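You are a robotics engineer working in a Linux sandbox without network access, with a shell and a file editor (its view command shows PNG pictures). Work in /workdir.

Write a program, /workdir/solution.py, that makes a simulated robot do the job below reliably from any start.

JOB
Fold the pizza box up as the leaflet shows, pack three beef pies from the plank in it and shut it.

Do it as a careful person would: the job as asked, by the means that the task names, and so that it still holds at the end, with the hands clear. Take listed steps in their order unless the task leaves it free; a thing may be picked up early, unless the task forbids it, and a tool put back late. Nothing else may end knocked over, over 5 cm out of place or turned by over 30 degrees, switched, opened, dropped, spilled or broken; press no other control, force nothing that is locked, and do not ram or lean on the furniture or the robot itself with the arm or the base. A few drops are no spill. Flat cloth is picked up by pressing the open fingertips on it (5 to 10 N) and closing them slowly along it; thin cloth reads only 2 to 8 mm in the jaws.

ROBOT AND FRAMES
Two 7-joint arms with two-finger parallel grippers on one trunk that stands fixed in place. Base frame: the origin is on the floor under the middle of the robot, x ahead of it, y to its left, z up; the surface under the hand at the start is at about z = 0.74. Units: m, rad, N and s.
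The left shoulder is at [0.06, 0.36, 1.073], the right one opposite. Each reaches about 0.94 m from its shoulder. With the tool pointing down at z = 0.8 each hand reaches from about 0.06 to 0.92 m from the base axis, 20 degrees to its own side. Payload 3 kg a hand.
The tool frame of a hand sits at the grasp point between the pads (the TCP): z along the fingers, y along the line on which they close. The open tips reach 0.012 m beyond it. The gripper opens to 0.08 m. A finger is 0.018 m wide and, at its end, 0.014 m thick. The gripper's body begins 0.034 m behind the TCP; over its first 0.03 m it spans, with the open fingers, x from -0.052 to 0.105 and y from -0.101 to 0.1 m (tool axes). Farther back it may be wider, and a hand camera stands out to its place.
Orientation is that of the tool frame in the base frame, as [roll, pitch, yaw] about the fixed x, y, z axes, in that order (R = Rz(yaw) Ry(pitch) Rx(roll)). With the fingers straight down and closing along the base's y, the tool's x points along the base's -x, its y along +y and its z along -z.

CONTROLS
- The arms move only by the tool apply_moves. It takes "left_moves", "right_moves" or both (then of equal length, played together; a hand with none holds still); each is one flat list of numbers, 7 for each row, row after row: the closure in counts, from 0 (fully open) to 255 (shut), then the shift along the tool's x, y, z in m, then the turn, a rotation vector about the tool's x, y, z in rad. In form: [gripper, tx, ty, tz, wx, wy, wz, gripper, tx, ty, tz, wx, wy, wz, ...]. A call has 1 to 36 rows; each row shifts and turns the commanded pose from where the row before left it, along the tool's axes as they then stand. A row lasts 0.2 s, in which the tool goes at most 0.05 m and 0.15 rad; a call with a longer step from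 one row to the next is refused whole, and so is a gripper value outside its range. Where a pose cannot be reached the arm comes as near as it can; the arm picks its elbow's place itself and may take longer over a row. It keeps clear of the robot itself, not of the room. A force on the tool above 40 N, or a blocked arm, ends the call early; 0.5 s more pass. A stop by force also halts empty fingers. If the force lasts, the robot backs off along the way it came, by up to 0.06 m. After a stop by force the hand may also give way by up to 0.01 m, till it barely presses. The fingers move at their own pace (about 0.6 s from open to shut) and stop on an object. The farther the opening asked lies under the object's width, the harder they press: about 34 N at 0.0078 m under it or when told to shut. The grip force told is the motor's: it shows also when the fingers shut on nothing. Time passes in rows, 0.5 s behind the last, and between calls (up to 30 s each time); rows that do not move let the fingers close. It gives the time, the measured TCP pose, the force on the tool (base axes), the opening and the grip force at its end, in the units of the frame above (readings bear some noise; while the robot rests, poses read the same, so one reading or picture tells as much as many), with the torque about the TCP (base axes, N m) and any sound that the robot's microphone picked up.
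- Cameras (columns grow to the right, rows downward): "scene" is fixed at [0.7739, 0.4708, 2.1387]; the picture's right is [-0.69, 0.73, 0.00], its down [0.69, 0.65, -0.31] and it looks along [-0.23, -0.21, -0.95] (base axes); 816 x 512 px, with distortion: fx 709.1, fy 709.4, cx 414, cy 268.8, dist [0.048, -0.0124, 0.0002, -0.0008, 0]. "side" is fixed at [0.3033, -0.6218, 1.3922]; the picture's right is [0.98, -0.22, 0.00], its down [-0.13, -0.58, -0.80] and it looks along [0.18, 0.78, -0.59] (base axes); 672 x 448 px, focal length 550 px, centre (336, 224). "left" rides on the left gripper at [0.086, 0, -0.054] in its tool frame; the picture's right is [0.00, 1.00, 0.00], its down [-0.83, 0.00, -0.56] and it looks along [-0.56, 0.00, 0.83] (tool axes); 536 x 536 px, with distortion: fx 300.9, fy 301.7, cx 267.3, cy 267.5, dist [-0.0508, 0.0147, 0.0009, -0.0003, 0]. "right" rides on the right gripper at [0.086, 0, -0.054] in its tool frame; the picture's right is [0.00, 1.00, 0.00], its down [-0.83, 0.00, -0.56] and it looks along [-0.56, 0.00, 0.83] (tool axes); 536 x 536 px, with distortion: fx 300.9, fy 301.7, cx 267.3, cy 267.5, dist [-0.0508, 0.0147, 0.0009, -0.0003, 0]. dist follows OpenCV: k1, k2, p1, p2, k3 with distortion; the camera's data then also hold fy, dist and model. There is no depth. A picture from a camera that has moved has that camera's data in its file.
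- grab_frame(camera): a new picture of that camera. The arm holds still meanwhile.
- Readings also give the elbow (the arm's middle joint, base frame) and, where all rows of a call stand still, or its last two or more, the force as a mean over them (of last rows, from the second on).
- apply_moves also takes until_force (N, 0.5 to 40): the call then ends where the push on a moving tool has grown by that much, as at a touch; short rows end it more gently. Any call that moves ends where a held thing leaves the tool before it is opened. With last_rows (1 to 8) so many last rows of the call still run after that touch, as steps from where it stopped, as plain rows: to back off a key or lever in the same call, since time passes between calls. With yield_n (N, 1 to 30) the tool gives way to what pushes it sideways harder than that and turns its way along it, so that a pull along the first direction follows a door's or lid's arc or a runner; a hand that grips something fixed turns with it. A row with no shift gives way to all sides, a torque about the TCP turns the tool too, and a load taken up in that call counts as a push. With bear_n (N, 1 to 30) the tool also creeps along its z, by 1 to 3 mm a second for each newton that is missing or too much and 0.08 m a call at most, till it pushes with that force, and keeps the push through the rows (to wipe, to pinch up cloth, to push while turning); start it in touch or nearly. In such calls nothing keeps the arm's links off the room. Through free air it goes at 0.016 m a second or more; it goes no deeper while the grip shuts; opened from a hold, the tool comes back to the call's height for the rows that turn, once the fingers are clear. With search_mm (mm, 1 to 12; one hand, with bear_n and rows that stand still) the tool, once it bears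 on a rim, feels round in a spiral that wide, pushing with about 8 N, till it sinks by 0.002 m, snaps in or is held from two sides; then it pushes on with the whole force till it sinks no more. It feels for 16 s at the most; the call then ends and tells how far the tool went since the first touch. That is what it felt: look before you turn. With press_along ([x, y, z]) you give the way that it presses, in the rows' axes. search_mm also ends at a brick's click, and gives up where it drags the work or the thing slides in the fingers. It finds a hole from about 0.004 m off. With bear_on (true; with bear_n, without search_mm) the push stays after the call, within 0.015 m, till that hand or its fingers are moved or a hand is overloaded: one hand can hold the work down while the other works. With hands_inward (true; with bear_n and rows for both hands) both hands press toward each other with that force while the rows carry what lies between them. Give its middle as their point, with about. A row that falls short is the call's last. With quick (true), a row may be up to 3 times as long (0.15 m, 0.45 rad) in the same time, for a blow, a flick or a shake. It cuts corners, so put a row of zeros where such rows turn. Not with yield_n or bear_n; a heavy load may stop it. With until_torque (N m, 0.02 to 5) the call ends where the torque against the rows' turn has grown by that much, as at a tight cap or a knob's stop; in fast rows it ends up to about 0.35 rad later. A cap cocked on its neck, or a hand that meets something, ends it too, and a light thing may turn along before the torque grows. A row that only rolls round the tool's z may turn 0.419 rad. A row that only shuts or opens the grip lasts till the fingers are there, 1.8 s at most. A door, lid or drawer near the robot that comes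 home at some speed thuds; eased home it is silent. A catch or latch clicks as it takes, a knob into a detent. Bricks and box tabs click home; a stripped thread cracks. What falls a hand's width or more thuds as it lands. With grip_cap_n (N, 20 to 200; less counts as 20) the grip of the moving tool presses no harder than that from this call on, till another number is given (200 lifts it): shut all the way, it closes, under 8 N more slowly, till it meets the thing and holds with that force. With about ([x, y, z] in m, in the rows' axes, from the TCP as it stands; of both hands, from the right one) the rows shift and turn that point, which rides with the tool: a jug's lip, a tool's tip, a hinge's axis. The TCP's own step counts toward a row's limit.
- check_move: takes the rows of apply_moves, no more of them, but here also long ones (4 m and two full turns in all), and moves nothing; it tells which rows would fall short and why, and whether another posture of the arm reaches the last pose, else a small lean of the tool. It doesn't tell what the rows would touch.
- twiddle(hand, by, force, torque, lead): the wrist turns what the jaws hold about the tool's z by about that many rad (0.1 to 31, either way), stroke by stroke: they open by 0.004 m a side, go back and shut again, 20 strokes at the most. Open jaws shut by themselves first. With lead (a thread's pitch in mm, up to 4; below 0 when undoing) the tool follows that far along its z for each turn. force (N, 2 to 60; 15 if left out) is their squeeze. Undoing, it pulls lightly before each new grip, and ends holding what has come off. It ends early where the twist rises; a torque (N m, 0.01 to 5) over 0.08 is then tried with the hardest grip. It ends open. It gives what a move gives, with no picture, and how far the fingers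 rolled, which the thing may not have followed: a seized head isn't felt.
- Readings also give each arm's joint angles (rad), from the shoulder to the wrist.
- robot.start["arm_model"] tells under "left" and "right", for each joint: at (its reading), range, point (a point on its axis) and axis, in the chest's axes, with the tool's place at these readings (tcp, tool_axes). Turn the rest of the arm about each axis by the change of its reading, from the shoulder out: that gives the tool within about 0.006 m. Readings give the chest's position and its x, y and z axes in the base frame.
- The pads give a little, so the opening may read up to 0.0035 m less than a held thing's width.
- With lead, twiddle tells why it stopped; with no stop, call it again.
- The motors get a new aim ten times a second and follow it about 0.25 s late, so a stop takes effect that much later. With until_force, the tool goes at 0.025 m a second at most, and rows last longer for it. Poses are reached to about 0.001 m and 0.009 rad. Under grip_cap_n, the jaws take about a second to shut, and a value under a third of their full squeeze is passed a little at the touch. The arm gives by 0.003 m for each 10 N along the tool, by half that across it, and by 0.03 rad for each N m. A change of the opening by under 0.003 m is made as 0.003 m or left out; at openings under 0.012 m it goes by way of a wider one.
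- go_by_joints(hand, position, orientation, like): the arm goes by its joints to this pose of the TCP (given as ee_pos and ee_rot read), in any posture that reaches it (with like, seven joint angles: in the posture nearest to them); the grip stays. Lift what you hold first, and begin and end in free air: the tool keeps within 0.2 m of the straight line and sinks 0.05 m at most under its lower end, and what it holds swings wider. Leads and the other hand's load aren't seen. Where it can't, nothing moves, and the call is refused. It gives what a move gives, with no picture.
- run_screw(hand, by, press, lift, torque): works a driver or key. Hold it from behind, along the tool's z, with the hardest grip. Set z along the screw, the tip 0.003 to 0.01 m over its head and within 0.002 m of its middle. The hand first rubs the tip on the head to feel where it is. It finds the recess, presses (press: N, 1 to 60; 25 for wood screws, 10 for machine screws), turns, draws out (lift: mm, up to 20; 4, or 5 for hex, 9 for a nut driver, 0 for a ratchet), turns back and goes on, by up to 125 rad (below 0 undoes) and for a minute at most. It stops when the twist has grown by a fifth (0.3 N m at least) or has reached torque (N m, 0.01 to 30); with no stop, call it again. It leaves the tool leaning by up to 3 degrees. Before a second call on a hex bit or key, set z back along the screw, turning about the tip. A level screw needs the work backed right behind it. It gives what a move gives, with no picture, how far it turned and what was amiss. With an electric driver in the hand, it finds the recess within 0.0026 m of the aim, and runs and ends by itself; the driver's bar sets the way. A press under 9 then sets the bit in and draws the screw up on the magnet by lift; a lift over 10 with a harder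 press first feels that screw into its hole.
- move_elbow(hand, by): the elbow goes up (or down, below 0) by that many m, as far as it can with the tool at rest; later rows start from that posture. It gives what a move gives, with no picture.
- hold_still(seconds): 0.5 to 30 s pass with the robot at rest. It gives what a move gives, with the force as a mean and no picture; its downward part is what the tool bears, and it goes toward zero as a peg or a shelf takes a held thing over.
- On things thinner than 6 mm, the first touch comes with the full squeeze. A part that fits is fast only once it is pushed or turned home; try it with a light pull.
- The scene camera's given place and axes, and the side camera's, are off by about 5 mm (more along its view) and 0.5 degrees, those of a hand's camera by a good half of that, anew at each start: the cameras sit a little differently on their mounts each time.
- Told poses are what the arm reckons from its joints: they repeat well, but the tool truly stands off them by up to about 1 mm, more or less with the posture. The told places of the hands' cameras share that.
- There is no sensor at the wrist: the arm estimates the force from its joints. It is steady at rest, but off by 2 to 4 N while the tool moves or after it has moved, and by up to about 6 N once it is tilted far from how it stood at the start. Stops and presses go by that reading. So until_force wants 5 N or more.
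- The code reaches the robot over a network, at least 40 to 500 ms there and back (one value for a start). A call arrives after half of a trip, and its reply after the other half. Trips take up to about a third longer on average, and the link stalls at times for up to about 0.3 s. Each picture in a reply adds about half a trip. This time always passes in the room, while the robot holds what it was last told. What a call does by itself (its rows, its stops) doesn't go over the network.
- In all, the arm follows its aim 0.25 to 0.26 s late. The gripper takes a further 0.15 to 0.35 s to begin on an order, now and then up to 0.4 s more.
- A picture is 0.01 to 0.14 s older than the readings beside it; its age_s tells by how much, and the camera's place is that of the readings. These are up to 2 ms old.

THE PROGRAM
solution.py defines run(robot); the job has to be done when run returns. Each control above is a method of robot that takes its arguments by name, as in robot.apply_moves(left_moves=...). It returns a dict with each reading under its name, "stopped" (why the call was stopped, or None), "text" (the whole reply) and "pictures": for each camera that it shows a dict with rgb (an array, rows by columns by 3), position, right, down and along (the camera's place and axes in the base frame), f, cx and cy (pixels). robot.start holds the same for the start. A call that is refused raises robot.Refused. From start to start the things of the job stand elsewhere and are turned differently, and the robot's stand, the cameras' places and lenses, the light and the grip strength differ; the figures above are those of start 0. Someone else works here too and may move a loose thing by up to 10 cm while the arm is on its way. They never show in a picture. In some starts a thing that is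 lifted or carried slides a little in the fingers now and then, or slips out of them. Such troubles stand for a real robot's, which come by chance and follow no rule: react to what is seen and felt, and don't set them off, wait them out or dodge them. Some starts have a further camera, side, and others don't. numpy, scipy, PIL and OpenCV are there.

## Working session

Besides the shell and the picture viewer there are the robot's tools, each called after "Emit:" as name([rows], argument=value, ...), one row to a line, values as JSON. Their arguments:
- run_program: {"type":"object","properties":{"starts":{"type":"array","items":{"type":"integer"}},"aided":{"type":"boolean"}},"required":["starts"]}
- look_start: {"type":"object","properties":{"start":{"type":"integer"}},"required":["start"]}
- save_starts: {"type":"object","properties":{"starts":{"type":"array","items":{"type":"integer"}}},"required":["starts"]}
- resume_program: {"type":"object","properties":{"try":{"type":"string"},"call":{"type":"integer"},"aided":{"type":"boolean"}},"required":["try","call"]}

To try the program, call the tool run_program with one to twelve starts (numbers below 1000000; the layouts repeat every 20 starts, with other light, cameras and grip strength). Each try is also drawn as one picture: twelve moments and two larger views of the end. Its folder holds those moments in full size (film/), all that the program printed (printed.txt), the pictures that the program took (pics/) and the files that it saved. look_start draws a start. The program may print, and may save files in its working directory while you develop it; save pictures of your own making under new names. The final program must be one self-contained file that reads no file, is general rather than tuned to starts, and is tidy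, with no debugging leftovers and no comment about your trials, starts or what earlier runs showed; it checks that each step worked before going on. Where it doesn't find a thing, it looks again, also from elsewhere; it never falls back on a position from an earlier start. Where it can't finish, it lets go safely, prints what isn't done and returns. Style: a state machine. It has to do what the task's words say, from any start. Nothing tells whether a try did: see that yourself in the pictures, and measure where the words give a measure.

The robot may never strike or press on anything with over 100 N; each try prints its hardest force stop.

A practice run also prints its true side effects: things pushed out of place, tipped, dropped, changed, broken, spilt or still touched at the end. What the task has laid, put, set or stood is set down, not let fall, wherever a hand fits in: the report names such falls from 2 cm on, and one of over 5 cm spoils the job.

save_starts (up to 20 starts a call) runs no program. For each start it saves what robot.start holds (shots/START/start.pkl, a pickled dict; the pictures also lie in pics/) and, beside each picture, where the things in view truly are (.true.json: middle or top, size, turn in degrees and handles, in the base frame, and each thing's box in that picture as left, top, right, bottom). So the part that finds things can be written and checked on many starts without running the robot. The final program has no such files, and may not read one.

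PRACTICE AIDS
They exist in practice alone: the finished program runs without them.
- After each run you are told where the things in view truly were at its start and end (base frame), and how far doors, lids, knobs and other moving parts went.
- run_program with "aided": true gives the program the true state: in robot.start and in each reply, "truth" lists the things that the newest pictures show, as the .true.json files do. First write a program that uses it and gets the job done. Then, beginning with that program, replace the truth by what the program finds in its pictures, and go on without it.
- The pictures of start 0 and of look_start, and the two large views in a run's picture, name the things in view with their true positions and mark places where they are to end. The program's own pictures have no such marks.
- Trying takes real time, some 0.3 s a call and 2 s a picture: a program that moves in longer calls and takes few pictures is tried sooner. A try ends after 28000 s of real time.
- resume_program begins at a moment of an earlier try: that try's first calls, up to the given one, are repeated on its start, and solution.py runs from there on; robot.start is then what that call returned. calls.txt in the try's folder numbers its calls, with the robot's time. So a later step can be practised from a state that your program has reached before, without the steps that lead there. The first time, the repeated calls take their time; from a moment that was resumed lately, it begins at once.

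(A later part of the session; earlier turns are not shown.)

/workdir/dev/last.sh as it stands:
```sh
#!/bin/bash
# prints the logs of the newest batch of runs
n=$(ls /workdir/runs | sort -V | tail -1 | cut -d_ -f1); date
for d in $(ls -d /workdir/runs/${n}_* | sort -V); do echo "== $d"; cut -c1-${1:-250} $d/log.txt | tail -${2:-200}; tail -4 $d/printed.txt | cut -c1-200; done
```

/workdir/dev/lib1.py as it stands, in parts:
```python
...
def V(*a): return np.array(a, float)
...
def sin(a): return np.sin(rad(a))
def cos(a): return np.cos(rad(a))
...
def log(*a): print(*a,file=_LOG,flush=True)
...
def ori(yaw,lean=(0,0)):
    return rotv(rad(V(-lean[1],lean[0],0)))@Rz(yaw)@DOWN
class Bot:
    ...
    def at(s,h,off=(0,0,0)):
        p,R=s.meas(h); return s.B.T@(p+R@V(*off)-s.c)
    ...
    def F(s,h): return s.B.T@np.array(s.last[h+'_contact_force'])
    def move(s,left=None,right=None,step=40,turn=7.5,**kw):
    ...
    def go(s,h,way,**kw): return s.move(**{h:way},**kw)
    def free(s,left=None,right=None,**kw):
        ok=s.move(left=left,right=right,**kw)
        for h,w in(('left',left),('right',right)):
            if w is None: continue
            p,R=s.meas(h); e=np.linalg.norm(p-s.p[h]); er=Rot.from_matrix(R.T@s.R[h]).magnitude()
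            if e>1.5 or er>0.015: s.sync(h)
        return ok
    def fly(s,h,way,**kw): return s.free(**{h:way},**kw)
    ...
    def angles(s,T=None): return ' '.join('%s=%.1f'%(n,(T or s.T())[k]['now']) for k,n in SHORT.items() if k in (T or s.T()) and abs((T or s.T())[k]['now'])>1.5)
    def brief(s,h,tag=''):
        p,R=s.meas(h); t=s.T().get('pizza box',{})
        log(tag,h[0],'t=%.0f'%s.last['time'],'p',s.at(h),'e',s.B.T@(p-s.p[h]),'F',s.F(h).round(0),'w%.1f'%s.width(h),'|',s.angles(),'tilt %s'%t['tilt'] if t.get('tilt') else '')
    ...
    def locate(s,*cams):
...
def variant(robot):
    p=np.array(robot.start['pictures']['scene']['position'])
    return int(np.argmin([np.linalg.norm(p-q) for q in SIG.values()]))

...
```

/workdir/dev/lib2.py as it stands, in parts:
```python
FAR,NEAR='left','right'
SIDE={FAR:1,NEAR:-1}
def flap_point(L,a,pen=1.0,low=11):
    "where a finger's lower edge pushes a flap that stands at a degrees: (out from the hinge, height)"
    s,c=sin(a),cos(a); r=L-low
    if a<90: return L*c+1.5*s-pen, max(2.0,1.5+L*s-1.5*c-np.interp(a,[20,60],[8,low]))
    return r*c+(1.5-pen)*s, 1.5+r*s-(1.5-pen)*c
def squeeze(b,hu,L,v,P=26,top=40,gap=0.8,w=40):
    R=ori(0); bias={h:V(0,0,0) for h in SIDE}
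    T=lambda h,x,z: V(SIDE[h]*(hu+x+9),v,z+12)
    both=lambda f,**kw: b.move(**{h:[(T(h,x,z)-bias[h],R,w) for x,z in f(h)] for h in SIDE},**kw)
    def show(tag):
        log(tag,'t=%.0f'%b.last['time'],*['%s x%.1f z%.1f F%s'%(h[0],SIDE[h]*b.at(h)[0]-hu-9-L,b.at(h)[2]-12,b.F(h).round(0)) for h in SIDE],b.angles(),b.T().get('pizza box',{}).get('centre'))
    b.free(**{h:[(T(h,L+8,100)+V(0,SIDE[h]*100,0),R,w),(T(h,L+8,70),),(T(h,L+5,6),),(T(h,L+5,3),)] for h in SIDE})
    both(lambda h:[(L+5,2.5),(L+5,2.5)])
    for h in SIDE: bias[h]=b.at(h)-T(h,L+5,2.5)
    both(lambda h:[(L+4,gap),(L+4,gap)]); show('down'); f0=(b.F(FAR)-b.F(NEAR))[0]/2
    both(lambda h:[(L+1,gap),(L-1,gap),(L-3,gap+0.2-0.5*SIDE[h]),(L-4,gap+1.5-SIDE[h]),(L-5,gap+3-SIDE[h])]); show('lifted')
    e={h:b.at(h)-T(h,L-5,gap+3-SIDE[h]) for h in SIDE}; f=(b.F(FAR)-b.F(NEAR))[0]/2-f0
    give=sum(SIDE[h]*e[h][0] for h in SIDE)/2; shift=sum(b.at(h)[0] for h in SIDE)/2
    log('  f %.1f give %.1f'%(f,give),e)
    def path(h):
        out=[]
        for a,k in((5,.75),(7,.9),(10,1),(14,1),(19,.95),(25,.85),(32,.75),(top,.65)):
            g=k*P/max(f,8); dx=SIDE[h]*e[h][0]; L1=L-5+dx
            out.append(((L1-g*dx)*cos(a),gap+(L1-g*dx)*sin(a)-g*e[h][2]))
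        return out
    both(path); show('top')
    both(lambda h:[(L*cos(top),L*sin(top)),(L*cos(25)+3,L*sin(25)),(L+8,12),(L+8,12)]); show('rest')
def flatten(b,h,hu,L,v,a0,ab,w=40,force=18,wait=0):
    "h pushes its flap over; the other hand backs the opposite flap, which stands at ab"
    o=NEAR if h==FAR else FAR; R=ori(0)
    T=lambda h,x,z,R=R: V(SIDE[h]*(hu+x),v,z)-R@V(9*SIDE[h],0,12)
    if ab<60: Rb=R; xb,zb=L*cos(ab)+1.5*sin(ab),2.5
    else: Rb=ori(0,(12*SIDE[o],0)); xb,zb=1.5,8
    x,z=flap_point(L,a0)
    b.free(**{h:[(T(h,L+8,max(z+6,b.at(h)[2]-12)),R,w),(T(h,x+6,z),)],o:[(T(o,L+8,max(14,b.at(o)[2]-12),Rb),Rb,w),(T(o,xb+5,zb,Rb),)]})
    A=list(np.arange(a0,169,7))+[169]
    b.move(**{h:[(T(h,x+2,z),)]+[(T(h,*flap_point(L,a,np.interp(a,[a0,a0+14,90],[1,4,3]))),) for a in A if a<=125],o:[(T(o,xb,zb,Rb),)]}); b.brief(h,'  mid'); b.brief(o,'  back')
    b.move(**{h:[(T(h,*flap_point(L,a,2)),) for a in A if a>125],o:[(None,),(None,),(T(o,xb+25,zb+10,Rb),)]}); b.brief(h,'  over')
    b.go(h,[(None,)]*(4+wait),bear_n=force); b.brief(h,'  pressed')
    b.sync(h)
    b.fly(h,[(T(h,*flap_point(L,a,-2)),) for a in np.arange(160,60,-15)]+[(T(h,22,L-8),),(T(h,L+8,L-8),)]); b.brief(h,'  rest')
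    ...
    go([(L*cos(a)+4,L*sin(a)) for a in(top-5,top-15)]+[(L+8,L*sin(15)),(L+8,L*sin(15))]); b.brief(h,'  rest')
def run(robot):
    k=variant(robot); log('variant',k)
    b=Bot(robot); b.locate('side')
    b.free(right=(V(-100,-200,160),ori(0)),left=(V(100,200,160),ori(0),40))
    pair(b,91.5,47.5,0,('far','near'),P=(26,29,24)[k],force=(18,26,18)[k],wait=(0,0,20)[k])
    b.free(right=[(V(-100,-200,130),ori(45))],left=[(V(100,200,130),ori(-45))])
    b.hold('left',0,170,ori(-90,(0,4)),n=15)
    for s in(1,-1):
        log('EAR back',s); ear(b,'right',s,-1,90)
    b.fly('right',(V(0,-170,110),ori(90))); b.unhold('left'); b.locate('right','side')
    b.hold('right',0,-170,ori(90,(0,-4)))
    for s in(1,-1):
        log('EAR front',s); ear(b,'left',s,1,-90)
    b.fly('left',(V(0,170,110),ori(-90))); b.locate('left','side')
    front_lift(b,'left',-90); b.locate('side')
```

Emit:
run_program(starts=[13,33,53], aided=true)

```text
start 13: the program ran to its end; ended at 120 s after 64 calls; force stops 3, the hardest at 44 N; side effects: pz box lid is still touched; picture: runs/024_start13/film.png
truly, at the start (base frame, m): pizza box middle [0.462, -0.012, 0.741], turned -177.0 degrees; beef pie middle [0.536, 0.318, 0.766], turned -100.0 degrees; pizza box inside top [0.462, -0.014, 0.743], turned -177.0 degrees; beef pie middle [0.344, 0.354, 0.766], turned -20.0 degrees; beef pie middle [0.438, 0.324, 0.766], turned -60.0 degrees; plank middle [0.439, 0.33, 0.746], turned 80.0 degrees; pizza box right side middle [0.347, -0.018, 0.741], turned to 0.0 degrees (shut 90.0, open 0.0); pizza box back wall middle [0.468, -0.133, 0.741], turned to -0.0 degrees (shut 90.0, open 0.0); pizza box right back ear middle [0.353, -0.138, 0.741], turned to 0.0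 degrees (shut 90.0, open 0.0); pizza box front wall middle [0.456, 0.108, 0.741], turned to -0.0 degrees (shut 90.0, open 0.0); pizza box right front ear middle [0.341, 0.104, 0.741], turned to -0.0 degrees (shut 90.0, open 0.0); pizza box left side middle [0.578, -0.007, 0.741], turned to 0.0 degrees (shut 90.0, open 0.0); pizza box wall top middle [0.455, 0.136, 0.741], turned to -0.0 degrees (shut 90.0, open 0.0); pizza box left back ear middle [0.584, -0.127, 0.741], turned to 0.0 degrees (shut 90.0, open 0.0); pizza box inner wall middle [0.453, 0.162, 0.741], turned to 0.0 degrees (shut 90.0, open 0.0); pizza box lid middle [0.474, -0.248, 0.741], turned to 0.0 degrees (shut 90.0, open 0.0)
truly, at the end (base frame, m): pizza box middle [0.483, -0.016, 0.742], turned -171.0 degrees; beef pie middle [0.536, 0.318, 0.766], turned -100.0 degrees; pizza box inside top [0.483, -0.018, 0.743], turned -171.0 degrees; beef pie middle [0.344, 0.354, 0.766], turned -20.0 degrees; beef pie middle [0.438, 0.324, 0.766], turned -60.0 degrees; pizza box back wall middle [0.503, -0.135, 0.741], turned to 0.0 degrees (shut 90.0, open 0.0); pizza box inner wall middle [0.455, 0.157, 0.744], turned to -1.6 degrees (shut 90.0, open 0.0); pizza box lid middle [0.521, -0.249, 0.741], turned to 0.1 degrees (shut 90.0, open 0.0); pizza box wall top middle [0.459, 0.13, 0.742], turned to 7.3 degrees (shut 90.0, open 0.0); pizza box front wall middle [0.464, 0.103, 0.742], turned to -0.9 degrees (shut 90.0, open 0.0); pizza box right back ear middle [0.394, -0.152, 0.757], turned to -0.8 degrees (shut 90.0, open 0.0); pizza box left back ear middle [0.612, -0.117, 0.755], turned to -1.0 degrees (shut 90.0, open 0.0); pizza box left lid wing middle [0.626, -0.235, 0.742], turned to 0.2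 degrees (shut 90.0, open 0.0); pizza box right lid wing middle [0.417, -0.269, 0.742], turned to 0.5 degrees (shut 90.0, open 0.0); plank middle [0.439, 0.33, 0.746], turned 80.0 degrees; pizza box left front ear middle [0.573, 0.123, 0.756], turned to -1.4 degrees (shut 90.0, open 0.0)
truly, parts that move: pizza box right side turns from 90 (shut) to 0 (open) degrees: 0 at the start, 0 to 137.7 on the way, 39.8 at the end; pizza box back wall turns from 90 (shut) to 0 (open) degrees: -0 at the start, -0.7 to 0.3 on the way, 0 at the end; pizza box right back ear turns from 90 (shut) to 0 (open) degrees: 0 at the start, -3.2 to 0 on the way, -0.8 at the end; pizza box front wall turns from 90 (shut) to 0 (open) degrees: -0 at the start, -1 to 0.8 on the way, -0.9 at the end; pizza box right front ear turns from 90 (shut) to 0 (open) degrees: -0 at the start, -3.1 to -0 on the way, -1.5 at the end; pizza box left side turns from 90 (shut) to 0 (open) degrees: 0 at the start, 0 to 113.6 on the way, 35.7 at the end; pizza box wall top turns from 90 (shut) to 0 (open) degrees: -0 at the start, -0.3 to 7.3 on the way, 7.3 at the end; pizza box left back ear turns from 90 (shut) to 0 (open) degrees: 0 at the start, -1 to 0 on the way, -1 at the end

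start 33: the program ran to its end; ended at 127 s after 64 calls; force stops 2, the hardest at 40 N; side effects: pz box lid is still touched; picture: runs/024_start33/film.png
truly, at the start (base frame, m): pizza box middle [0.462, -0.012, 0.741], turned -177.0 degrees; beef pie middle [0.536, 0.319, 0.766], turned -100.0 degrees; pizza box inside top [0.462, -0.014, 0.743], turned -177.0 degrees; beef pie middle [0.343, 0.354, 0.766], turned -20.0 degrees; beef pie middle [0.438, 0.325, 0.766], turned -60.0 degrees; plank middle [0.439, 0.33, 0.746], turned 80.0 degrees; pizza box left side middle [0.578, -0.006, 0.741], turned to 0.0 degrees (shut 90.0, open 0.0); pizza box left back ear middle [0.584, -0.126, 0.741], turned to 0.0 degrees (shut 90.0, open 0.0); box leaflet middle [0.769, -0.042, 0.873], turned -85.0 degrees; pizza box back wall middle [0.468, -0.133, 0.741], turned to -0.0 degrees (shut 90.0, open 0.0); pizza box left front ear middle [0.571, 0.116, 0.741], turned to -0.0 degrees (shut 90.0, open 0.0); pizza box front wall middle [0.456, 0.108, 0.741], turned to -0.0 degrees (shut 90.0, open 0.0); pizza box wall top middle [0.455, 0.136, 0.741], turned to -0.0 degrees (shut 90.0, open 0.0); pizza box right side middle [0.347, -0.018, 0.741], turned to 0.0 degrees (shut 90.0, open 0.0); pizza box inner wall middle [0.453, 0.163, 0.741], turned to 0.0 degrees (shut 90.0, open 0.0); pizza box right back ear middle [0.353, -0.138, 0.741], turned to 0.0 degrees (shut 90.0, open 0.0)
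truly, at the end (base frame, m): pizza box middle [0.361, 0.034, 0.741], turned 177.0 degrees; beef pie middle [0.536, 0.319, 0.766], turned -100.0 degrees; pizza box inside top [0.361, 0.032, 0.743], turned 177.0 degrees; beef pie middle [0.438, 0.325, 0.766], turned -60.0 degrees; pizza box back wall middle [0.355, -0.087, 0.741], turned to -0.0 degrees (shut 90.0, open 0.0); pizza box inner wall middle [0.371, 0.209, 0.742], turned to 0.0 degrees (shut 90.0, open 0.0); pizza box lid middle [0.348, -0.202, 0.741], turned to 0.0 degrees (shut 90.0, open 0.0); pizza box wall top middle [0.369, 0.182, 0.742], turned to -0.0 degrees (shut 90.0, open 0.0); pizza box left back ear middle [0.46, -0.092, 0.761], turned to 2.9 degrees (shut 90.0, open 0.0); pizza box front wall middle [0.368, 0.154, 0.742], turned to 0.1 degrees (shut 90.0, open 0.0); plank middle [0.439, 0.33, 0.746], turned 80.0 degrees; pizza box left lid wing middle [0.454, -0.211, 0.742], turned to 0.3 degrees (shut 90.0, open 0.0); pizza box right back ear middle [0.252, -0.081, 0.763], turned to -3.8 degrees (shut 90.0, open 0.0); pizza box right front ear middle [0.265, 0.162, 0.763], turned to -3.7 degrees (shut 90.0, open 0.0); pizza box left front ear middle [0.475, 0.15, 0.76], turned to -1.4 degrees (shut 90.0, open 0.0); pizza box right lid wing middle [0.243, -0.2, 0.742], turned to 0.4 degrees (shut 90.0, open 0.0)
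truly, parts that move: pizza box left side turns from 90 (shut) to 0 (open) degrees: 0 at the start, 0 to 141.7 on the way, 50.4 at the end; pizza box left back ear turns from 90 (shut) to 0 (open) degrees: 0 at the start, -10.3 to 3.1 on the way, 2.9 at the end; pizza box back wall turns from 90 (shut) to 0 (open) degrees: -0 at the start, -0.7 to 0.6 on the way, -0 at the end; pizza box left front ear turns from 90 (shut) to 0 (open) degrees: -0 at the start, -10.2 to -0 on the way, -1.4 at the end; pizza box front wall turns from 90 (shut) to 0 (open) degrees: -0 at the start, -0 to 1 on the way, 0.1 at the end; pizza box wall top turns from 90 (shut) to 0 (open) degrees: -0 at the start, -0.2 to 0.1 on the way, -0 at the end; pizza box right side turns from 90 (shut) to 0 (open) degrees: 0 at the start, 0 to 144.5 on the way, 65.9 at the end; pizza box inner wall turns from 90 (shut) to 0 (open) degrees: 0 at the start, 0 to 0.2 on the way, 0 at the end

start 53: the program ran to its end; ended at 127 s after 64 calls; force stops 3, the hardest at 50 N; side effects: pz box lid is still touched; picture: runs/024_start53/film.png
truly, at the start (base frame, m): pizza box middle [0.462, -0.012, 0.741], turned -177.0 degrees; beef pie middle [0.536, 0.319, 0.766], turned -100.0 degrees; pizza box inside top [0.462, -0.014, 0.743], turned -177.0 degrees; beef pie middle [0.343, 0.354, 0.766], turned -20.0 degrees; beef pie middle [0.438, 0.325, 0.766], turned -60.0 degrees; pizza box back wall middle [0.468, -0.133, 0.741], turned to -0.0 degrees (shut 90.0, open 0.0); pizza box left back ear middle [0.584, -0.126, 0.741], turned to 0.0 degrees (shut 90.0, open 0.0); pizza box left side middle [0.578, -0.006, 0.741], turned to 0.0 degrees (shut 90.0, open 0.0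); plank middle [0.439, 0.33, 0.746], turned 80.0 degrees; pizza box right back ear middle [0.353, -0.138, 0.741], turned to 0.0 degrees (shut 90.0, open 0.0); pizza box right side middle [0.347, -0.018, 0.741], turned to 0.0 degrees (shut 90.0, open 0.0); pizza box lid middle [0.474, -0.248, 0.741], turned to 0.0 degrees (shut 90.0, open 0.0); pizza box front wall middle [0.456, 0.108, 0.741], turned to -0.0 degrees (shut 90.0, open 0.0); pizza box left lid wing middle [0.58, -0.246, 0.741], turned to 0.0 degrees (shut 90.0, open 0.0); box leaflet middle [0.769, -0.042, 0.873], turned -85.0 degrees; pizza box left front ear middle [0.571, 0.116, 0.741], turned to -0.0 degrees (shut 90.0, open 0.0)
truly, at the end (base frame, m): pizza box middle [0.451, -0.017, 0.742], turned -176.0 degrees; beef pie middle [0.536, 0.319, 0.766], turned -100.0 degrees; pizza box inside top [0.451, -0.019, 0.743], turned -176.0 degrees; beef pie middle [0.438, 0.325, 0.766], turned -60.0 degrees; pizza box back wall middle [0.459, -0.138, 0.741], turned to 0.1 degrees (shut 90.0, open 0.0); pizza box inner wall middle [0.44, 0.157, 0.745], turned to -1.6 degrees (shut 90.0, open 0.0); pizza box lid middle [0.467, -0.253, 0.741], turned to 0.1 degrees (shut 90.0, open 0.0); pizza box wall top middle [0.442, 0.131, 0.742], turned to 7.8 degrees (shut 90.0, open 0.0); pizza box front wall middle [0.443, 0.103, 0.742], turned to -0.9 degrees (shut 90.0, open 0.0); pizza box right back ear middle [0.363, -0.143, 0.765], turned to -0.5 degrees (shut 90.0, open 0.0); pizza box left back ear middle [0.57, -0.13, 0.755], turned to -1.0 degrees (shut 90.0, open 0.0); pizza box right lid wing middle [0.361, -0.263, 0.742], turned to 0.7 degrees (shut 90.0, open 0.0); pizza box left lid wing middle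 [0.573, -0.249, 0.742], turned to 0.3 degrees (shut 90.0, open 0.0); plank middle [0.439, 0.33, 0.746], turned 80.0 degrees; pizza box right front ear middle [0.379, 0.069, 0.771], turned to 94.0 degrees (shut 90.0, open 0.0); pizza box left front ear middle [0.554, 0.112, 0.756], turned to -1.4 degrees (shut 90.0, open 0.0)
truly, parts that move: pizza box back wall turns from 90 (shut) to 0 (open) degrees: -0 at the start, -2 to 0.3 on the way, 0.1 at the end; pizza box left back ear turns from 90 (shut) to 0 (open) degrees: 0 at the start, -1.2 to 0 on the way, -1 at the end; pizza box left side turns from 90 (shut) to 0 (open) degrees: 0 at the start, 0 to 118 on the way, 35.5 at the end; pizza box right back ear turns from 90 (shut) to 0 (open) degrees: 0 at the start, -7 to 0 on the way, -0.5 at the end; pizza box right side turns from 90 (shut) to 0 (open) degrees: 0 at the start, 0 to 139.3 on the way, 80 at the end; pizza box lid turns from 90 (shut) to 0 (open) degrees: 0 at the start, -0.2 to 0.5 on the way, 0.1 at the end; pizza box front wall turns from 90 (shut) to 0 (open) degrees: -0 at the start, -1.2 to 1.1 on the way, -0.9 at the end; pizza box left lid wing turns from 90 (shut) to 0 (open) degrees: 0 at the start, 0 to 0.3 on the way, 0.3 at the end
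```

```bash
cd /workdir; dev/last.sh 200
```

```text
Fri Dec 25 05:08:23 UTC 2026
== /workdir/runs/024_start13
variant 0
box [462.3 -12.4] 3.0 
down t=7 l x3.9 z0.5 F[-4. -3. -1.] r x4.4 z0.5 F[-1.  0.  2.]  [0.462, -0.012, 0.741]
lifted t=8 l x-0.4 z4.7 F[ 8. -4. -1.] r x-0.7 z3.4 F[-12.   1.  -2.]  [0.463, -0.012, 0.745]
  f 11.4 give 4.4 {'left': array([4.6, 1. , 1.9]), 'right': array([-4.3, -0.1, -1.4])}
top t=10 l x-8.6 z29.2 F[14. -2.  3.] r x-9.8 z28.6 F[-18.  -2.   4.] far=35.2 near=34.5 [0.463, -0.012, 0.741]
rest t=12 l x7.9 z11.7 F[-2. -2. -1.] r x8.0 z11.8 F[ 0. -0.  1.] far=13.8 near=13.3 [0.464, -0.012, 0.742]
box [463.8 -12.4] 2.9 far=13.8 near=13.3
  mid l t=17 p [84.4  1.2 45.9] e [2.8 1.2 1.1] F [ 2. -1.  0.] w40.1 | far=113.6 near=13.0 
  back r t=17 p [-149.7    0.2   14.4] e [-2.6  0.2 -0.1] F [-6.  0.  1.] w40.1 | far=113.6 near=13.0 
  over l t=19 p [69.4 -0.2 25.3] e [ 4.8 -0.2  5.3] F [ 6. -3.  8.] w40.1 | far=112.8 near=13.3 
  pressed l t=20 p [71.6  0.1 19.5] e [ 7.   0.1 -0.5] F [10. -3. 10.] w40.1 | far=100.5 near=13.1 
  rest l t=23 p [148.6  -0.8  42.8] e [0. 0. 0.] F [-2. -3. -1.] w40.1 | far=60.9 near=11.9 
box [439.6 -16.4] 3.3 far=60.9 near=11.9
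  mid r t=28 p [-80.5  -0.2  43.3] e [-1.7 -0.2  0.3] F [-7.  1.  2.] w40.1 | far=81.3 near=122.5 
  back l t=28 p [107.2   0.3  18.5] e [2.9 0.3 0.6] F [ 3. -3. -0.] w40.1 | far=81.3 near=122.5 
  STOP stopped in row 7 (right hand): the force on the tool passed its limit at 44 N (the reading
  over r t=30 p [-66.    1.7  36. ] e [0. 0. 0.] F [-2.  1.  2.] w40.1 | far=71.0 near=132.0 
  pressed r t=32 p [-64.6   2.   32.8] e [ 1.4  0.3 -3.2] F [-4. -2. 14.] w39.8 | far=72.6 near=137.7 nFe=-3.1 nBe=-3.2 
  rest r t=34 p [-157.1   -1.2   45.8] e [0. 0. 0.] F [ 1.  1. -0.] w40.1 | far=63.4 near=74.6 
box [449.  -17.6] 4.1 far=60.9 near=74.6
hold l t=42 p [ -0.3 169.1  15.5] e [-0.3 -0.9  3.9] F [-6.  2. 16.] w60.0 | near=74.6 
EAR back 1
  swept r t=52 p [ 89.5 -71.   28.1] e [0.  0.2 0.1] F [ 1. -2.  1.] w56.2 | far=16.1 near=74.5 
  pinched r t=55 p [ 89.3 -70.5  28. ] e [-0.2  0.7  0. ] F [-1.  1.  1.] w0.0 | far=26.8 near=74.5 
  rest r t=59 p [  89.1 -112.5   85.2] e [-0.4  0.7  0.2] F [-1. -0. -1.] w79.9 | far=35.7 
EAR back -1
  STOP stopped in row 14 (right hand): the force on the tool passed its limit at 40 N (the readin
  STOP stopped in row 2 (right hand): the force on the tool passed its limit at 40 N (the reading
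  swept r t=63 p [-109.8  -99.7   59.1] e [0. 0. 0.] F [-1. -0.  2.] w55.9 | near=71.1 
  pinched r t=66 p [-110.   -99.7   58.9] e [-0.2  0.  -0.2] F [-0. -0. -0.] w0.0 | near=68.5 
  rest r t=70 p [ -89.4 -113.3   84.4] e [ 0.1 -0.1 -0.6] F [ 1.  1. -0.] w79.9 | near=49.9 
box [481.  -14.5] 9.3 near=49.9
hold r t=79 p [   0.1 -169.8   15.2] e [0.1 0.2 3.6] F [-8. -2. 24.] w60.2 |  
EAR front 1
  swept l t=88 p [89.2 71.3 29. ] e [-0.3  0.1  1. ] F [-3. -3.  0.] w55.9 | far=19.1 
  pinched l t=91 p [89.3 71.8 28.7] e [-0.2  0.6  0.7] F [-2. -2. -0.] w0.0 | far=35.7 
  rest l t=95 p [ 89.6 113.1  85.4] e [ 0.1 -0.1  0.4] F [-2. -3. -1.] w79.7 | far=35.7 
EAR front -1
  swept l t=103 p [-90.1  71.5  28.5] e [-0.6  0.3  0.5] F [-3. -1.  0.] w55.9 | near=17.9 
  pinched l t=106 p [-89.9  71.4  28.2] e [-0.4  0.2  0.2] F [-3. -2.  0.] w0.0 | near=42.5 
  rest l t=110 p [-89.4 112.9  85.1] e [ 0.1 -0.3  0.1] F [-3. -2.  0.] w79.9 | near=39.8 nFe=-1.6 
box [482.3 -14.2] 9.1 nFe=-1.6
  down l t=115 p [  0.6 209.4  12.2] e [-0.1  0.2  0.2] F [-3. -2. -0.] w19.9 |  
  preload l t=116 p [  0.2 204.3  13.8] e [-0.5  4.6 -0.7] F [-2. 11. -1.] w19.9 | nFe=-1.6 
  top l t=119 p [  0.3 169.9  76.8] e [-0.5 -0.2  0.5] F [-1. -3. -2.] w19.9 | top=7.3 inner=-1.6 
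  rest l t=120 p [  0.3 213.4  37.1] e [-0.4  0.2  0.1] F [-3. -3. -0.] w19.9 | top=7.3 inner=-1.6 
box [482.9 -16. ] 9.3 top=7.3 inner=-1.6
== /workdir/runs/024_start33
variant 1
box [462.2 -12.4] 2.9 
down t=7 l x4.6 z0.5 F[ 1. -1.  2.] r x4.4 z0.5 F[-1. -2. -1.]  [0.462, -0.012, 0.741]
lifted t=8 l x-0.7 z4.4 F[11. -2. -0.] r x0.5 z2.5 F[-10.   0.  -0.]  [0.462, -0.012, 0.745]
  f 9.4 give 4.9 {'left': array([4.3, 1.5, 1.6]), 'right': array([-5.5,  0.4, -2.3])}
top t=11 l x-8.4 z29.9 F[20.  3.  8.] r x-10.4 z29.1 F[-21.  -2.   7.] far=37.4 near=36.1 [0.464, -0.011, 0.741]
rest t=12 l x7.3 z11.8 F[-0. -1.  3.] r x8.7 z11.4 F[-1.  1. -0.] far=14.3 near=13.8 [0.463, -0.013, 0.742]
box [463.  -12.6] 2.9 far=14.3 near=13.8
  mid l t=17 p [83.8  0.3 45.8] e [2.5 0.3 1.2] F [ 7. -1.  3.] w40.0 | far=119.0 near=15.2 tilt 2
  back r t=17 p [-149.2   -0.3   14.1] e [-2.2 -0.3 -0.4] F [-7. -0.  0.] w40.0 | far=119.0 near=15.2 tilt 2
  over l t=19 p [68.1 -2.  31.1] e [ 3.5 -2.  11.1] F [ 3.  3. 24.] w39.8 | far=138.9 near=14.5 fFe=-4.1 fBe=-4.1 
  pressed l t=21 p [67.3 -1.9 30. ] e [ 2.7 -1.9 10. ] F [ 2.  3. 25.] w39.8 | far=141.7 near=14.5 fFe=-10.2 fBe=-10.3 
  rest l t=23 p [153.    1.6  39.9] e [0. 0. 0.] F [ 0. -0.  1.] w40.0 | far=76.8 near=14.5 
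box [443.6 -15.8] 4.4 far=76.8 near=14.5
  mid r t=29 p [-84.9  -0.2  43.6] e [-3.6 -0.2 -0.9] F [-9. -1. -0.] w40.0 | far=85.1 near=121.3 tilt 2
  back l t=29 p [107.9   0.5  18.3] e [3.6 0.5 0.4] F [8. 0. 0.] w40.0 | far=85.1 near=121.3 tilt 2
  over r t=31 p [-64.5   0.9  31.9] e [ 0.1  0.9 11.9] F [-9. -6. 29.] w40.0 | far=76.7 near=141.3 nFe=-7.2 nBe=-7.2 
  pressed r t=32 p [-63.7   0.9  30.6] e [ 0.9  0.9 10.6] F [-6. -4. 25.] w40.0 | far=76.7 near=144.5 nFe=-16.4 nBe=-16.6 
  rest r t=34 p [-157.    -1.9   42.5] e [0. 0. 0.] F [-2. -1. -1.] w40.0 | far=76.7 near=78.0 nFe=-3.7 nBe=-3.8 
box [462.6 -15.2] 3.8 far=76.7 near=78.0 nFe=-3.7 nBe=-3.8
hold l t=42 p [  0.8 169.6  15.4] e [ 0.8 -0.4  3.8] F [ 0.  2. 13.] w59.9 | far=76.7 nFe=-3.7 nBe=-3.8 
EAR back 1
  STOP stopped in row 20 (left hand): the force on the tool passed its limit at 40 N (the reading
  swept r t=52 p [ 90.1 -72.1  28.6] e [ 0.6 -0.9  0.6] F [-0. -2. -1.] w56.0 | far=71.1 near=77.5 nFe=-3.7 fBe=3.1 
  pinched r t=56 p [ 89.7 -71.8  28.6] e [ 0.2 -0.6  0.6] F [-1.  0. -1.] w0.0 | far=67.0 near=77.5 nFe=-3.7 fBe=3.1 
  rest r t=60 p [  89.4 -113.7   84.6] e [-0.1 -0.5 -0.4] F [ 0. -1. -1.] w80.1 | far=67.9 near=77.5 nFe=-3.7 fBe=3.1 
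EAR back -1
  swept r t=68 p [-89.5 -71.3  27.4] e [-0.  -0.1 -0.6] F [-0. -1. -1.] w56.0 | far=67.9 nFe=-3.7 fBe=3.0 nBe=-3.8 
  pinched r t=72 p [-89.1 -71.3  27.5] e [ 0.4 -0.1 -0.5] F [-2. -1. -1.] w0.0 | far=67.9 nFe=-3.7 fBe=3.0 nBe=-3.8 
  rest r t=76 p [ -89.6 -113.3   84.1] e [-0.1 -0.1 -0.9] F [-2.  1. -2.] w80.1 | far=67.9 nFe=-3.7 fBe=3.0 nBe=-3.8 
box [401.4  34.3] -9.3 far=67.9 near=77.4 nFe=-3.7 fBe=3.0
hold r t=84 p [   0.9 -169.9   15.2] e [0.9 0.1 3.6] F [-4. -9. 25.] w60.2 | nFe=-3.7 fBe=3.0 nBe=-3.8 
EAR front 1
  STOP stopped in row 16 (right hand): the force on the tool passed its limit at 40 N (the readin
  swept l t=93 p [89.4 72.  27.3] e [-0.1  0.8 -0.7] F [1. 1. 1.] w56.0 | far=40.5 fFe=-1.6 fBe=3.0 nBe=-3.8 
  pinched l t=96 p [89.2 70.4 31.9] e [-0.3 -0.8  3.9] F [-3. -1. 10.] w17.9 | far=44.0 fBe=3.0 nBe=-3.8 
  rest l t=100 p [ 88.7 113.4  84. ] e [-0.8  0.2 -1. ] F [1. 0. 1.] w80.1 | far=50.4 fBe=2.9 nBe=-3.8 
EAR front -1
  swept l t=108 p [-90.3  71.5  27.6] e [-0.8  0.3 -0.4] F [1. 2. 2.] w56.0 | near=67.6 nFe=-3.7 fBe=2.9 nBe=-3.8 
  pinched l t=112 p [-89.9  71.4  27.7] e [-0.4  0.2 -0.3] F [1. 2. 1.] w0.0 | near=67.6 nFe=-3.7 fBe=2.9 nBe=-3.8 
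  rest l t=116 p [-90.  113.6  84.1] e [-0.5  0.4 -0.9] F [0. 1. 0.] w80.1 | near=65.9 nFe=-3.7 fBe=2.9 nBe=-3.8 
box [361.3  40.2] -3.2 fBe=2.9 nBe=-3.8
  down l t=121 p [ -0.3 209.   13. ] e [-0.8  0.2 -0.4] F [-0.  0.  2.] w20.2 | nFe=-3.7 fBe=2.9 nBe=-3.8 
  preload l t=123 p [ -0.4 199.5  15. ] e [-1.   0.1 -0.9] F [-0.  1.  0.] w20.2 | nFe=-3.7 fBe=2.9 nBe=-3.8 
  top l t=125 p [ -0.3 170.   76.9] e [-0.8  0.3 -0.8] F [0. 1. 2.] w20.2 | nFe=-3.7 fBe=2.9 nBe=-3.8 
  rest l t=126 p [ -0.4 213.   38.1] e [-0.9  0.2 -0.3] F [-0. -1.  2.] w20.2 | nFe=-3.7 fBe=2.9 nBe=-3.8 
box [361.3  33.7] -3.2 nFe=-3.7 fBe=2.9 nBe=-3.8
== /workdir/runs/024_start53
variant 2
box [462.2 -12.4] 2.9 
down t=7 l x4.1 z0.7 F[-1.  3. -0.] r x3.8 z0.1 F[1. 1. 1.]  [0.462, -0.012, 0.741]
lifted t=8 l x0.5 z4.3 F[13.  2. -0.] r x-0.1 z2.7 F[-13.   0.   1.]  [0.463, -0.011, 0.745]
  f 13.7 give 5.2 {'left': array([5.5, 1.7, 1.5]), 'right': array([-4.9, -0.1, -2.1])}
top t=10 l x0.5 z31.8 F[36.  0. -1.] r x-1.3 z24.7 F[-34.  -1.  -2.] near=6.5 back=-2.0 [0.463, -0.011, 0.766]
rest t=12 l x7.9 z11.6 F[1. 2. 1.] r x7.9 z11.1 F[ 3. -0.  2.] far=13.3 near=14.2 [0.463, -0.012, 0.741]
box [462.8 -12. ] 3.1 far=13.3 near=14.2
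  mid l t=17 p [83.6  0.1 46.2] e [1.8 0.1 1.3] F [6. 2. 1.] w40.0 | far=118.0 near=13.8 
  back r t=17 p [-148.6   -0.3   14.1] e [-1.7 -0.3 -0.4] F [-5. -1.  0.] w40.0 | far=118.0 near=13.8 
  over l t=19 p [69.5 -0.4 25.4] e [ 4.9 -0.4  5.4] F [9. 2. 8.] w40.0 | far=110.8 near=18.1 
  pressed l t=24 p [71.9 -0.5 15.2] e [ 7.3 -0.5 -4.8] F [13.  5. 20.] w40.0 | far=93.5 near=18.4 
  rest l t=27 p [148.9   0.1  40.5] e [0. 0. 0.] F [0. 1. 0.] w40.0 | far=61.6 near=14.6 
box [438.8 -13.6] 2.9 far=61.6 near=14.6
  mid r t=32 p [-82.8  -0.9  44. ] e [-1.6 -0.9 -0.5] F [-7.  1.  2.] w40.0 | far=82.1 near=122.0 tilt 1
  back l t=32 p [106.7   1.1  17.4] e [ 2.4  1.1 -0.5] F [ 7.  0. -1.] w40.0 | far=82.1 near=122.0 tilt 1
  over r t=34 p [-64.4   0.1  25.9] e [0.2 0.1 5.9] F [-6. -2. 16.] w40.0 | far=81.1 near=136.1 tilt 1
  pressed r t=40 p [-63.7   0.1  25.3] e [0.9 0.1 5.3] F [-5. -2. 16.] w40.0 | far=81.2 near=139.3 nFe=-6.8 nBe=-7.0 tilt 1
  rest r t=42 p [-155.7   -0.8   46.2] e [0. 0. 0.] F [-0. -1.  1.] w40.0 | far=64.5 near=80.4 
box [447.8 -14.4] 3.5 far=61.7 near=80.4
hold l t=50 p [  0.1 170.3  15.6] e [0.1 0.3 4. ] F [-2.  4. 16.] w60.3 | near=80.4 
EAR back 1
  swept r t=60 p [ 89.2 -71.3  28.1] e [-0.3 -0.1  0.1] F [ 2. -1.  3.] w56.2 | far=16.5 near=80.3 
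  pinched r t=63 p [ 88.8 -71.2  27.6] e [-0.7  0.  -0.4] F [-0.  1.  2.] w0.0 | far=32.1 near=80.3 
  rest r t=66 p [  89.4 -113.5   84.5] e [-0.1 -0.3 -0.5] F [ 1. -1.  1.] w79.9 | far=35.7 
EAR back -1
  STOP stopped in row 14 (right hand): the force on the tool passed its limit at 40 N (the readin
  STOP stopped in row 2 (right hand): the force on the tool passed its limit at 40 N (the reading
  swept r t=71 p [-106.8 -101.4   60.5] e [0. 0. 0.] F [-1. -2.  5.] w55.5 | near=82.7 
  pinched r t=74 p [-106.7 -101.6   60.1] e [ 0.1 -0.2 -0.4] F [-1.  0.  0.] w0.0 | near=74.8 
  STOP stopped in row 3 (right hand): the force on the tool passed its limit at 50 N (the reading
  rest r t=77 p [ -92.  -102.4   58.9] e [0. 0. 0.] F [1. 1. 2.] w79.9 | near=81.7 
box [450.2 -15.6] 3.7 
hold r t=85 p [  -0.8 -170.1   15.2] e [-0.8 -0.1  3.6] F [-7. -3. 28.] w59.9 |  
EAR front 1
  swept l t=94 p [90.  71.6 28.4] e [0.5 0.4 0.4] F [2. 3. 0.] w55.9 | far=17.8 
  pinched l t=97 p [89.9 71.2 28.6] e [ 0.4 -0.   0.6] F [ 2.  2. -1.] w0.0 | far=35.7 
  rest l t=101 p [ 89.7 113.7  85. ] e [0.2 0.5 0. ] F [2. 1. 1.] w79.9 | far=35.5 
EAR front -1
  swept l t=109 p [-88.8  71.3  28.4] e [0.7 0.1 0.4] F [1. 3. 0.] w56.2 | near=80.1 nFe=137.2 
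  pinched l t=112 p [-88.3  71.3  28.6] e [1.2 0.1 0.6] F [4. 2. 1.] w7.0 | near=89.5 nFe=172.0 
  rest l t=116 p [-90.1 113.1  85.6] e [-0.6 -0.1  0.6] F [ 1. -0. -0.] w79.9 | near=80.0 nFe=94.1 
box [451.  -15.5] 3.6 nFe=94.1
  down l t=121 p [ -0.2 209.   13.2] e [-0.4 -0.1  0.8] F [1. 1. 1.] w19.6 | nFe=94.1 
  preload l t=123 p [ -0.2 205.1  14.3] e [-0.4  5.5 -0.6] F [ 1. 16. -1.] w19.6 | nFe=94.0 
  top l t=125 p [ -0.2 169.8  77. ] e [-0.4 -0.1  0.3] F [ 0.  2. -2.] w19.6 | nFe=94.0 top=7.8 inner=-1.6 
  rest l t=126 p [ -0.3 212.6  37.4] e [-0.5 -0.5  0. ] F [0. 1. 2.] w19.6 | nFe=94.0 top=7.8 inner=-1.6 
box [451.3 -17.2] 3.8 nFe=94.0 top=7.8 inner=-1.6
```

```bash
cd /workdir; python3 - <<'EOF'
s=open('dev/lib2.py').read()
s=s[:s.index('def run(robot)')]
a=s.index('def squeeze'); e=s.index('def flatten')
s=s[:a]+'''def squeeze(b,hu,L,v,P=26,top=40,gap=0.8,w=40,lean=6):
    R={h:ori(0,(-lean*SIDE[h],0)) for h in SIDE}; bias={h:V(0,0,0) for h in SIDE}
    off={h:V(9*SIDE[h],0,12) for h in SIDE}
    T=lambda h,x,z: V(SIDE[h]*(hu+x),v,z)-R[h]@off[h]
    both=lambda f,**kw: b.move(**{h:[(T(h,x,z)-bias[h],R[h],w) for x,z in f(h)] for h in SIDE},**kw)
    def show(tag):
        log(tag,'t=%.0f'%b.last['time'],*['%s x%.1f z%.1f F%s'%(h[0],SIDE[h]*b.at(h,off[h])[0]-hu-L,b.at(h,off[h])[2],b.F(h).round(0)) for h in SIDE],b.angles(),b.T().get('pizza box',{}).get('centre'))
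    b.free(**{h:[(T(h,L+8,100)+V(0,SIDE[h]*60,0),R[h],w),(T(h,L+8,70),),(T(h,L+5,6),),(T(h,L+5,3),)] for h in SIDE})
    both(lambda h:[(L+5,2.5),(L+5,2.5)])
    for h in SIDE: bias[h]=b.at(h)-T(h,L+5,2.5)
    both(lambda h:[(L+4,gap),(L+4,gap)]); show('down'); f0=(b.F(FAR)-b.F(NEAR))[0]/2
    both(lambda h:[(L+1,gap),(L-1,gap),(L-3,gap+0.2-0.5*SIDE[h]),(L-4,gap+1.5-SIDE[h]),(L-5,gap+3-SIDE[h])]); show('lifted')
    e={h:b.at(h)-T(h,L-5,gap+3-SIDE[h]) for h in SIDE}; f=(b.F(FAR)-b.F(NEAR))[0]/2-f0
    def path(h,steps):
        out=[]
        for a,k in steps:
            g=k*P/12; dx=SIDE[h]*e[h][0]; L1=L-5+dx
            out.append(((L1-g*dx)*cos(a),gap+(L1-g*dx)*sin(a)-g*e[h][2]))
        return out
    both(lambda h:path(h,((5,.75),(7,.9),(10,1),(10,1),(13,1),(13,1)))); show('13')
    both(lambda h:path(h,((17,1),(21,.95),(21,.95)))); show('21')
    both(lambda h:path(h,((26,.85),(33,.75),(top,.65)))); show('top')
    both(lambda h:[(L*cos(top),L*sin(top)),(L*cos(25)+3,L*sin(25)),(L+8,12),(L+8,12)]); show('rest')
'''+s[e:]
open('dev/lib2.py','w').write(s)
EOF
cat > dev/e15.py <<'EOF'
def creep(b,h,hu,L,v,key,okey,a1,waits,w=40):
    o=NEAR if h==FAR else FAR; R=ori(0); ab=b.known[okey]
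    T=lambda h,x,z,R=R: V(SIDE[h]*(hu+x),v,z)-R@V(9*SIDE[h],0,12)
    if ab<45: Rb=R; xb,zb=L*cos(ab)+1.5*sin(ab),2.5
    else: Rb=ori(0,(12*SIDE[o],0)); xb,zb=1.5,8
    a0=b.known[key]; x,z=flap_point(L,a0)
    b.free(**{h:[(T(h,L+8,max(z+6,b.at(h)[2]-12)),R,w),(T(h,x+6,z),)],o:[(T(o,L+8,max(14,b.at(o)[2]-12),Rb),Rb,w),(T(o,xb+5,zb,Rb),)]})
    b.go(o,[(T(o,xb,zb,Rb),)],step=8)
    for wait in waits:
        A=list(np.arange(a0,a1,9))+[a1]
        b.go(h,[(T(h,*flap_point(L,a,np.interp(a,[a0,a0+14,90],[1,4,4]))),) for a in A]); b.brief(h,'  at')
        t=wait
        while t>0: b.last=b.r.hold_still(seconds=min(30,t)); t-=30
        b.brief(h,'  waited %d'%wait)
        b.go(h,[(T(h,*flap_point(L,a,-3)),) for a in np.arange(a1,35,-15)]); b.brief(h,'  rest'); b.locate('side'); a0=max(35,b.known[key]-5)
    b.fly(h,(T(h,L+8,L-8),))
def run(robot):
    k=variant(robot); log('variant',k)
    b=Bot(robot); b.locate('side')
    b.free(right=(V(-100,-200,160),ori(0)),left=(V(100,200,160),ori(0),40))
    squeeze(b,91.5,47.5,0,P=(26,23)[k],lean=(6,8)[k]); b.locate('side')
    creep(b,FAR,91.5,47.5,0,'far','near',(128,100)[k],(0,5,15,40))
    creep(b,NEAR,91.5,47.5,0,'near','far',(128,115)[k],(30,30))
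    b.free(**{h:(V(SIDE[h]*150,0,110),ori(0)) for h in SIDE}); b.locate('side'); b.r.hold_still(seconds=30); b.locate('side')
EOF
cat dev/lib1.py dev/lib2.py dev/e15.py > solution.py
```

```text
(no output)
```

Emit:
run_program(starts=[13,33], aided=true)

```text
start 13: the program ran to its end; ended at 202 s after 45 calls; force stops 0; side effects: none; picture: runs/025_start13/film.png
truly, at the start (base frame, m): pizza box middle [0.462, -0.012, 0.741], turned -177.0 degrees; beef pie middle [0.536, 0.318, 0.766], turned -100.0 degrees; pizza box inside top [0.462, -0.014, 0.743], turned -177.0 degrees; beef pie middle [0.344, 0.354, 0.766], turned -20.0 degrees; beef pie middle [0.438, 0.324, 0.766], turned -60.0 degrees; plank middle [0.439, 0.33, 0.746], turned 80.0 degrees; pizza box right side middle [0.347, -0.018, 0.741], turned to 0.0 degrees (shut 90.0, open 0.0); pizza box back wall middle [0.468, -0.133, 0.741], turned to -0.0 degrees (shut 90.0, open 0.0); pizza box right back ear middle [0.353, -0.138, 0.741], turned to 0.0 degrees (shut 90.0, open 0.0); pizza box front wall middle [0.456, 0.108, 0.741], turned to -0.0 degrees (shut 90.0, open 0.0); pizza box right front ear middle [0.341, 0.104, 0.741], turned to -0.0 degrees (shut 90.0, open 0.0); pizza box left side middle [0.578, -0.007, 0.741], turned to 0.0 degrees (shut 90.0, open 0.0); pizza box wall top middle [0.455, 0.136, 0.741], turned to -0.0 degrees (shut 90.0, open 0.0); pizza box left back ear middle [0.584, -0.127, 0.741], turned to 0.0 degrees (shut 90.0, open 0.0); pizza box inner wall middle [0.453, 0.162, 0.741], turned to 0.0 degrees (shut 90.0, open 0.0); pizza box lid middle [0.474, -0.248, 0.741], turned to 0.0 degrees (shut 90.0, open 0.0)
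truly, at the end (base frame, m): pizza box middle [0.461, -0.015, 0.741], turned -177.0 degrees; beef pie middle [0.536, 0.318, 0.766], turned -100.0 degrees; pizza box inside top [0.461, -0.017, 0.743], turned -177.0 degrees; beef pie middle [0.344, 0.354, 0.766], turned -20.0 degrees; beef pie middle [0.438, 0.324, 0.766], turned -60.0 degrees; pizza box right side middle [0.365, -0.02, 0.765], turned to 77.6 degrees (shut 90.0, open 0.0); pizza box left side middle [0.558, -0.01, 0.765], turned to 77.7 degrees (shut 90.0, open 0.0); box leaflet middle [0.769, -0.043, 0.873], turned -85.0 degrees; pizza box right back ear middle [0.371, -0.14, 0.765], turned to -0.1 degrees (shut 90.0, open 0.0); pizza box left front ear middle [0.551, 0.112, 0.765], turned to -0.0 degrees (shut 90.0, open 0.0); pizza box right front ear middle [0.358, 0.102, 0.765], turned to -0.1 degrees (shut 90.0, open 0.0); pizza box left back ear middle [0.564, -0.13, 0.765], turned to 0.0 degrees (shut 90.0, open 0.0); pizza box front wall middle [0.455, 0.106, 0.742], turned to 0.1 degrees (shut 90.0, open 0.0); pizza box back wall middle [0.468, -0.136, 0.741], turned to -0.0 degrees (shut 90.0, open 0.0); pizza box wall top middle [0.453, 0.133, 0.742], turned to -0.0 degrees (shut 90.0, open 0.0); pizza box inner wall middle [0.452, 0.16, 0.742], turned to -0.0 degrees (shut 90.0, open 0.0)
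truly, parts that move: pizza box right side turns from 90 (shut) to 0 (open) degrees: 0 at the start, 0 to 131.7 on the way, 77.6 at the end; pizza box back wall turns from 90 (shut) to 0 (open) degrees: -0 at the start, -0.6 to 0.1 on the way, -0 at the end; pizza box right back ear turns from 90 (shut) to 0 (open) degrees: 0 at the start, -0.1 to 0 on the way, -0.1 at the end; pizza box front wall turns from 90 (shut) to 0 (open) degrees: -0 at the start, -0 to 0.3 on the way, 0.1 at the end; pizza box right front ear turns from 90 (shut) to 0 (open) degrees: -0 at the start, -0.1 to -0 on the way, -0.1 at the end; pizza box left side turns from 90 (shut) to 0 (open) degrees: 0 at the start, 0 to 130.8 on the way, 77.7 at the end; pizza box wall top turns from 90 (shut) to 0 (open) degrees: -0 at the start, -0 to -0 on the way, -0 at the end; pizza box left back ear turns from 90 (shut) to 0 (open) degrees: 0 at the start, 0 to 0 on the way, 0 at the end

start 33: the program ran to its end; ended at 200 s after 45 calls; force stops 0; side effects: none; picture: runs/025_start33/film.png
truly, at the start (base frame, m): pizza box middle [0.462, -0.012, 0.741], turned -177.0 degrees; beef pie middle [0.536, 0.319, 0.766], turned -100.0 degrees; pizza box inside top [0.462, -0.014, 0.743], turned -177.0 degrees; beef pie middle [0.343, 0.354, 0.766], turned -20.0 degrees; beef pie middle [0.438, 0.325, 0.766], turned -60.0 degrees; plank middle [0.439, 0.33, 0.746], turned 80.0 degrees; pizza box left side middle [0.578, -0.006, 0.741], turned to 0.0 degrees (shut 90.0, open 0.0); pizza box left back ear middle [0.584, -0.126, 0.741], turned to 0.0 degrees (shut 90.0, open 0.0); box leaflet middle [0.769, -0.042, 0.873], turned -85.0 degrees; pizza box back wall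 middle [0.468, -0.133, 0.741], turned to -0.0 degrees (shut 90.0, open 0.0); pizza box left front ear middle [0.571, 0.116, 0.741], turned to -0.0 degrees (shut 90.0, open 0.0); pizza box front wall middle [0.456, 0.108, 0.741], turned to -0.0 degrees (shut 90.0, open 0.0); pizza box wall top middle [0.455, 0.136, 0.741], turned to -0.0 degrees (shut 90.0, open 0.0); pizza box right side middle [0.347, -0.018, 0.741], turned to 0.0 degrees (shut 90.0, open 0.0); pizza box inner wall middle [0.453, 0.163, 0.741], turned to 0.0 degrees (shut 90.0, open 0.0); pizza box right back ear middle [0.353, -0.138, 0.741], turned to 0.0 degrees (shut 90.0, open 0.0)
truly, at the end (base frame, m): pizza box middle [0.445, -0.015, 0.741], turned -177.0 degrees; beef pie middle [0.536, 0.319, 0.766], turned -100.0 degrees; pizza box inside top [0.446, -0.017, 0.743], turned -177.0 degrees; beef pie middle [0.343, 0.354, 0.766], turned -20.0 degrees; beef pie middle [0.438, 0.325, 0.766], turned -60.0 degrees; pizza box right side middle [0.346, -0.021, 0.764], turned to 69.6 degrees (shut 90.0, open 0.0); pizza box left side middle [0.549, -0.009, 0.762], turned to 59.7 degrees (shut 90.0, open 0.0); pizza box right back ear middle [0.353, -0.141, 0.764], turned to -0.0 degrees (shut 90.0, open 0.0); pizza box left back ear middle [0.556, -0.129, 0.762], turned to 0.0 degrees (shut 90.0, open 0.0); pizza box right front ear middle [0.338, 0.101, 0.764], turned to 0.0 degrees (shut 90.0, open 0.0); pizza box left front ear middle [0.542, 0.113, 0.762], turned to 0.0 degrees (shut 90.0, open 0.0); box leaflet middle [0.769, -0.042, 0.873], turned -85.0 degrees; pizza box front wall middle [0.438, 0.106, 0.742], turned to 0.1 degrees (shut 90.0, open 0.0); pizza box back wall middle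 [0.453, -0.136, 0.741], turned to -0.0 degrees (shut 90.0, open 0.0); pizza box wall top middle [0.437, 0.133, 0.742], turned to -0.0 degrees (shut 90.0, open 0.0); pizza box inner wall middle [0.435, 0.16, 0.742], turned to -0.0 degrees (shut 90.0, open 0.0)
truly, parts that move: pizza box left side turns from 90 (shut) to 0 (open) degrees: 0 at the start, 0 to 102.1 on the way, 59.7 at the end; pizza box left back ear turns from 90 (shut) to 0 (open) degrees: 0 at the start, 0 to 0 on the way, 0 at the end; pizza box back wall turns from 90 (shut) to 0 (open) degrees: -0 at the start, -0.5 to -0 on the way, -0 at the end; pizza box left front ear turns from 90 (shut) to 0 (open) degrees: -0 at the start, -0 to -0 on the way, 0 at the end; pizza box front wall turns from 90 (shut) to 0 (open) degrees: -0 at the start, -0 to 0.3 on the way, 0.1 at the end; pizza box wall top turns from 90 (shut) to 0 (open) degrees: -0 at the start, -0 to -0 on the way, -0 at the end; pizza box right side turns from 90 (shut) to 0 (open) degrees: 0 at the start, 0 to 118 on the way, 69.6 at the end; pizza box inner wall turns from 90 (shut) to 0 (open) degrees: 0 at the start, 0 to 0 on the way, -0 at the end
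```

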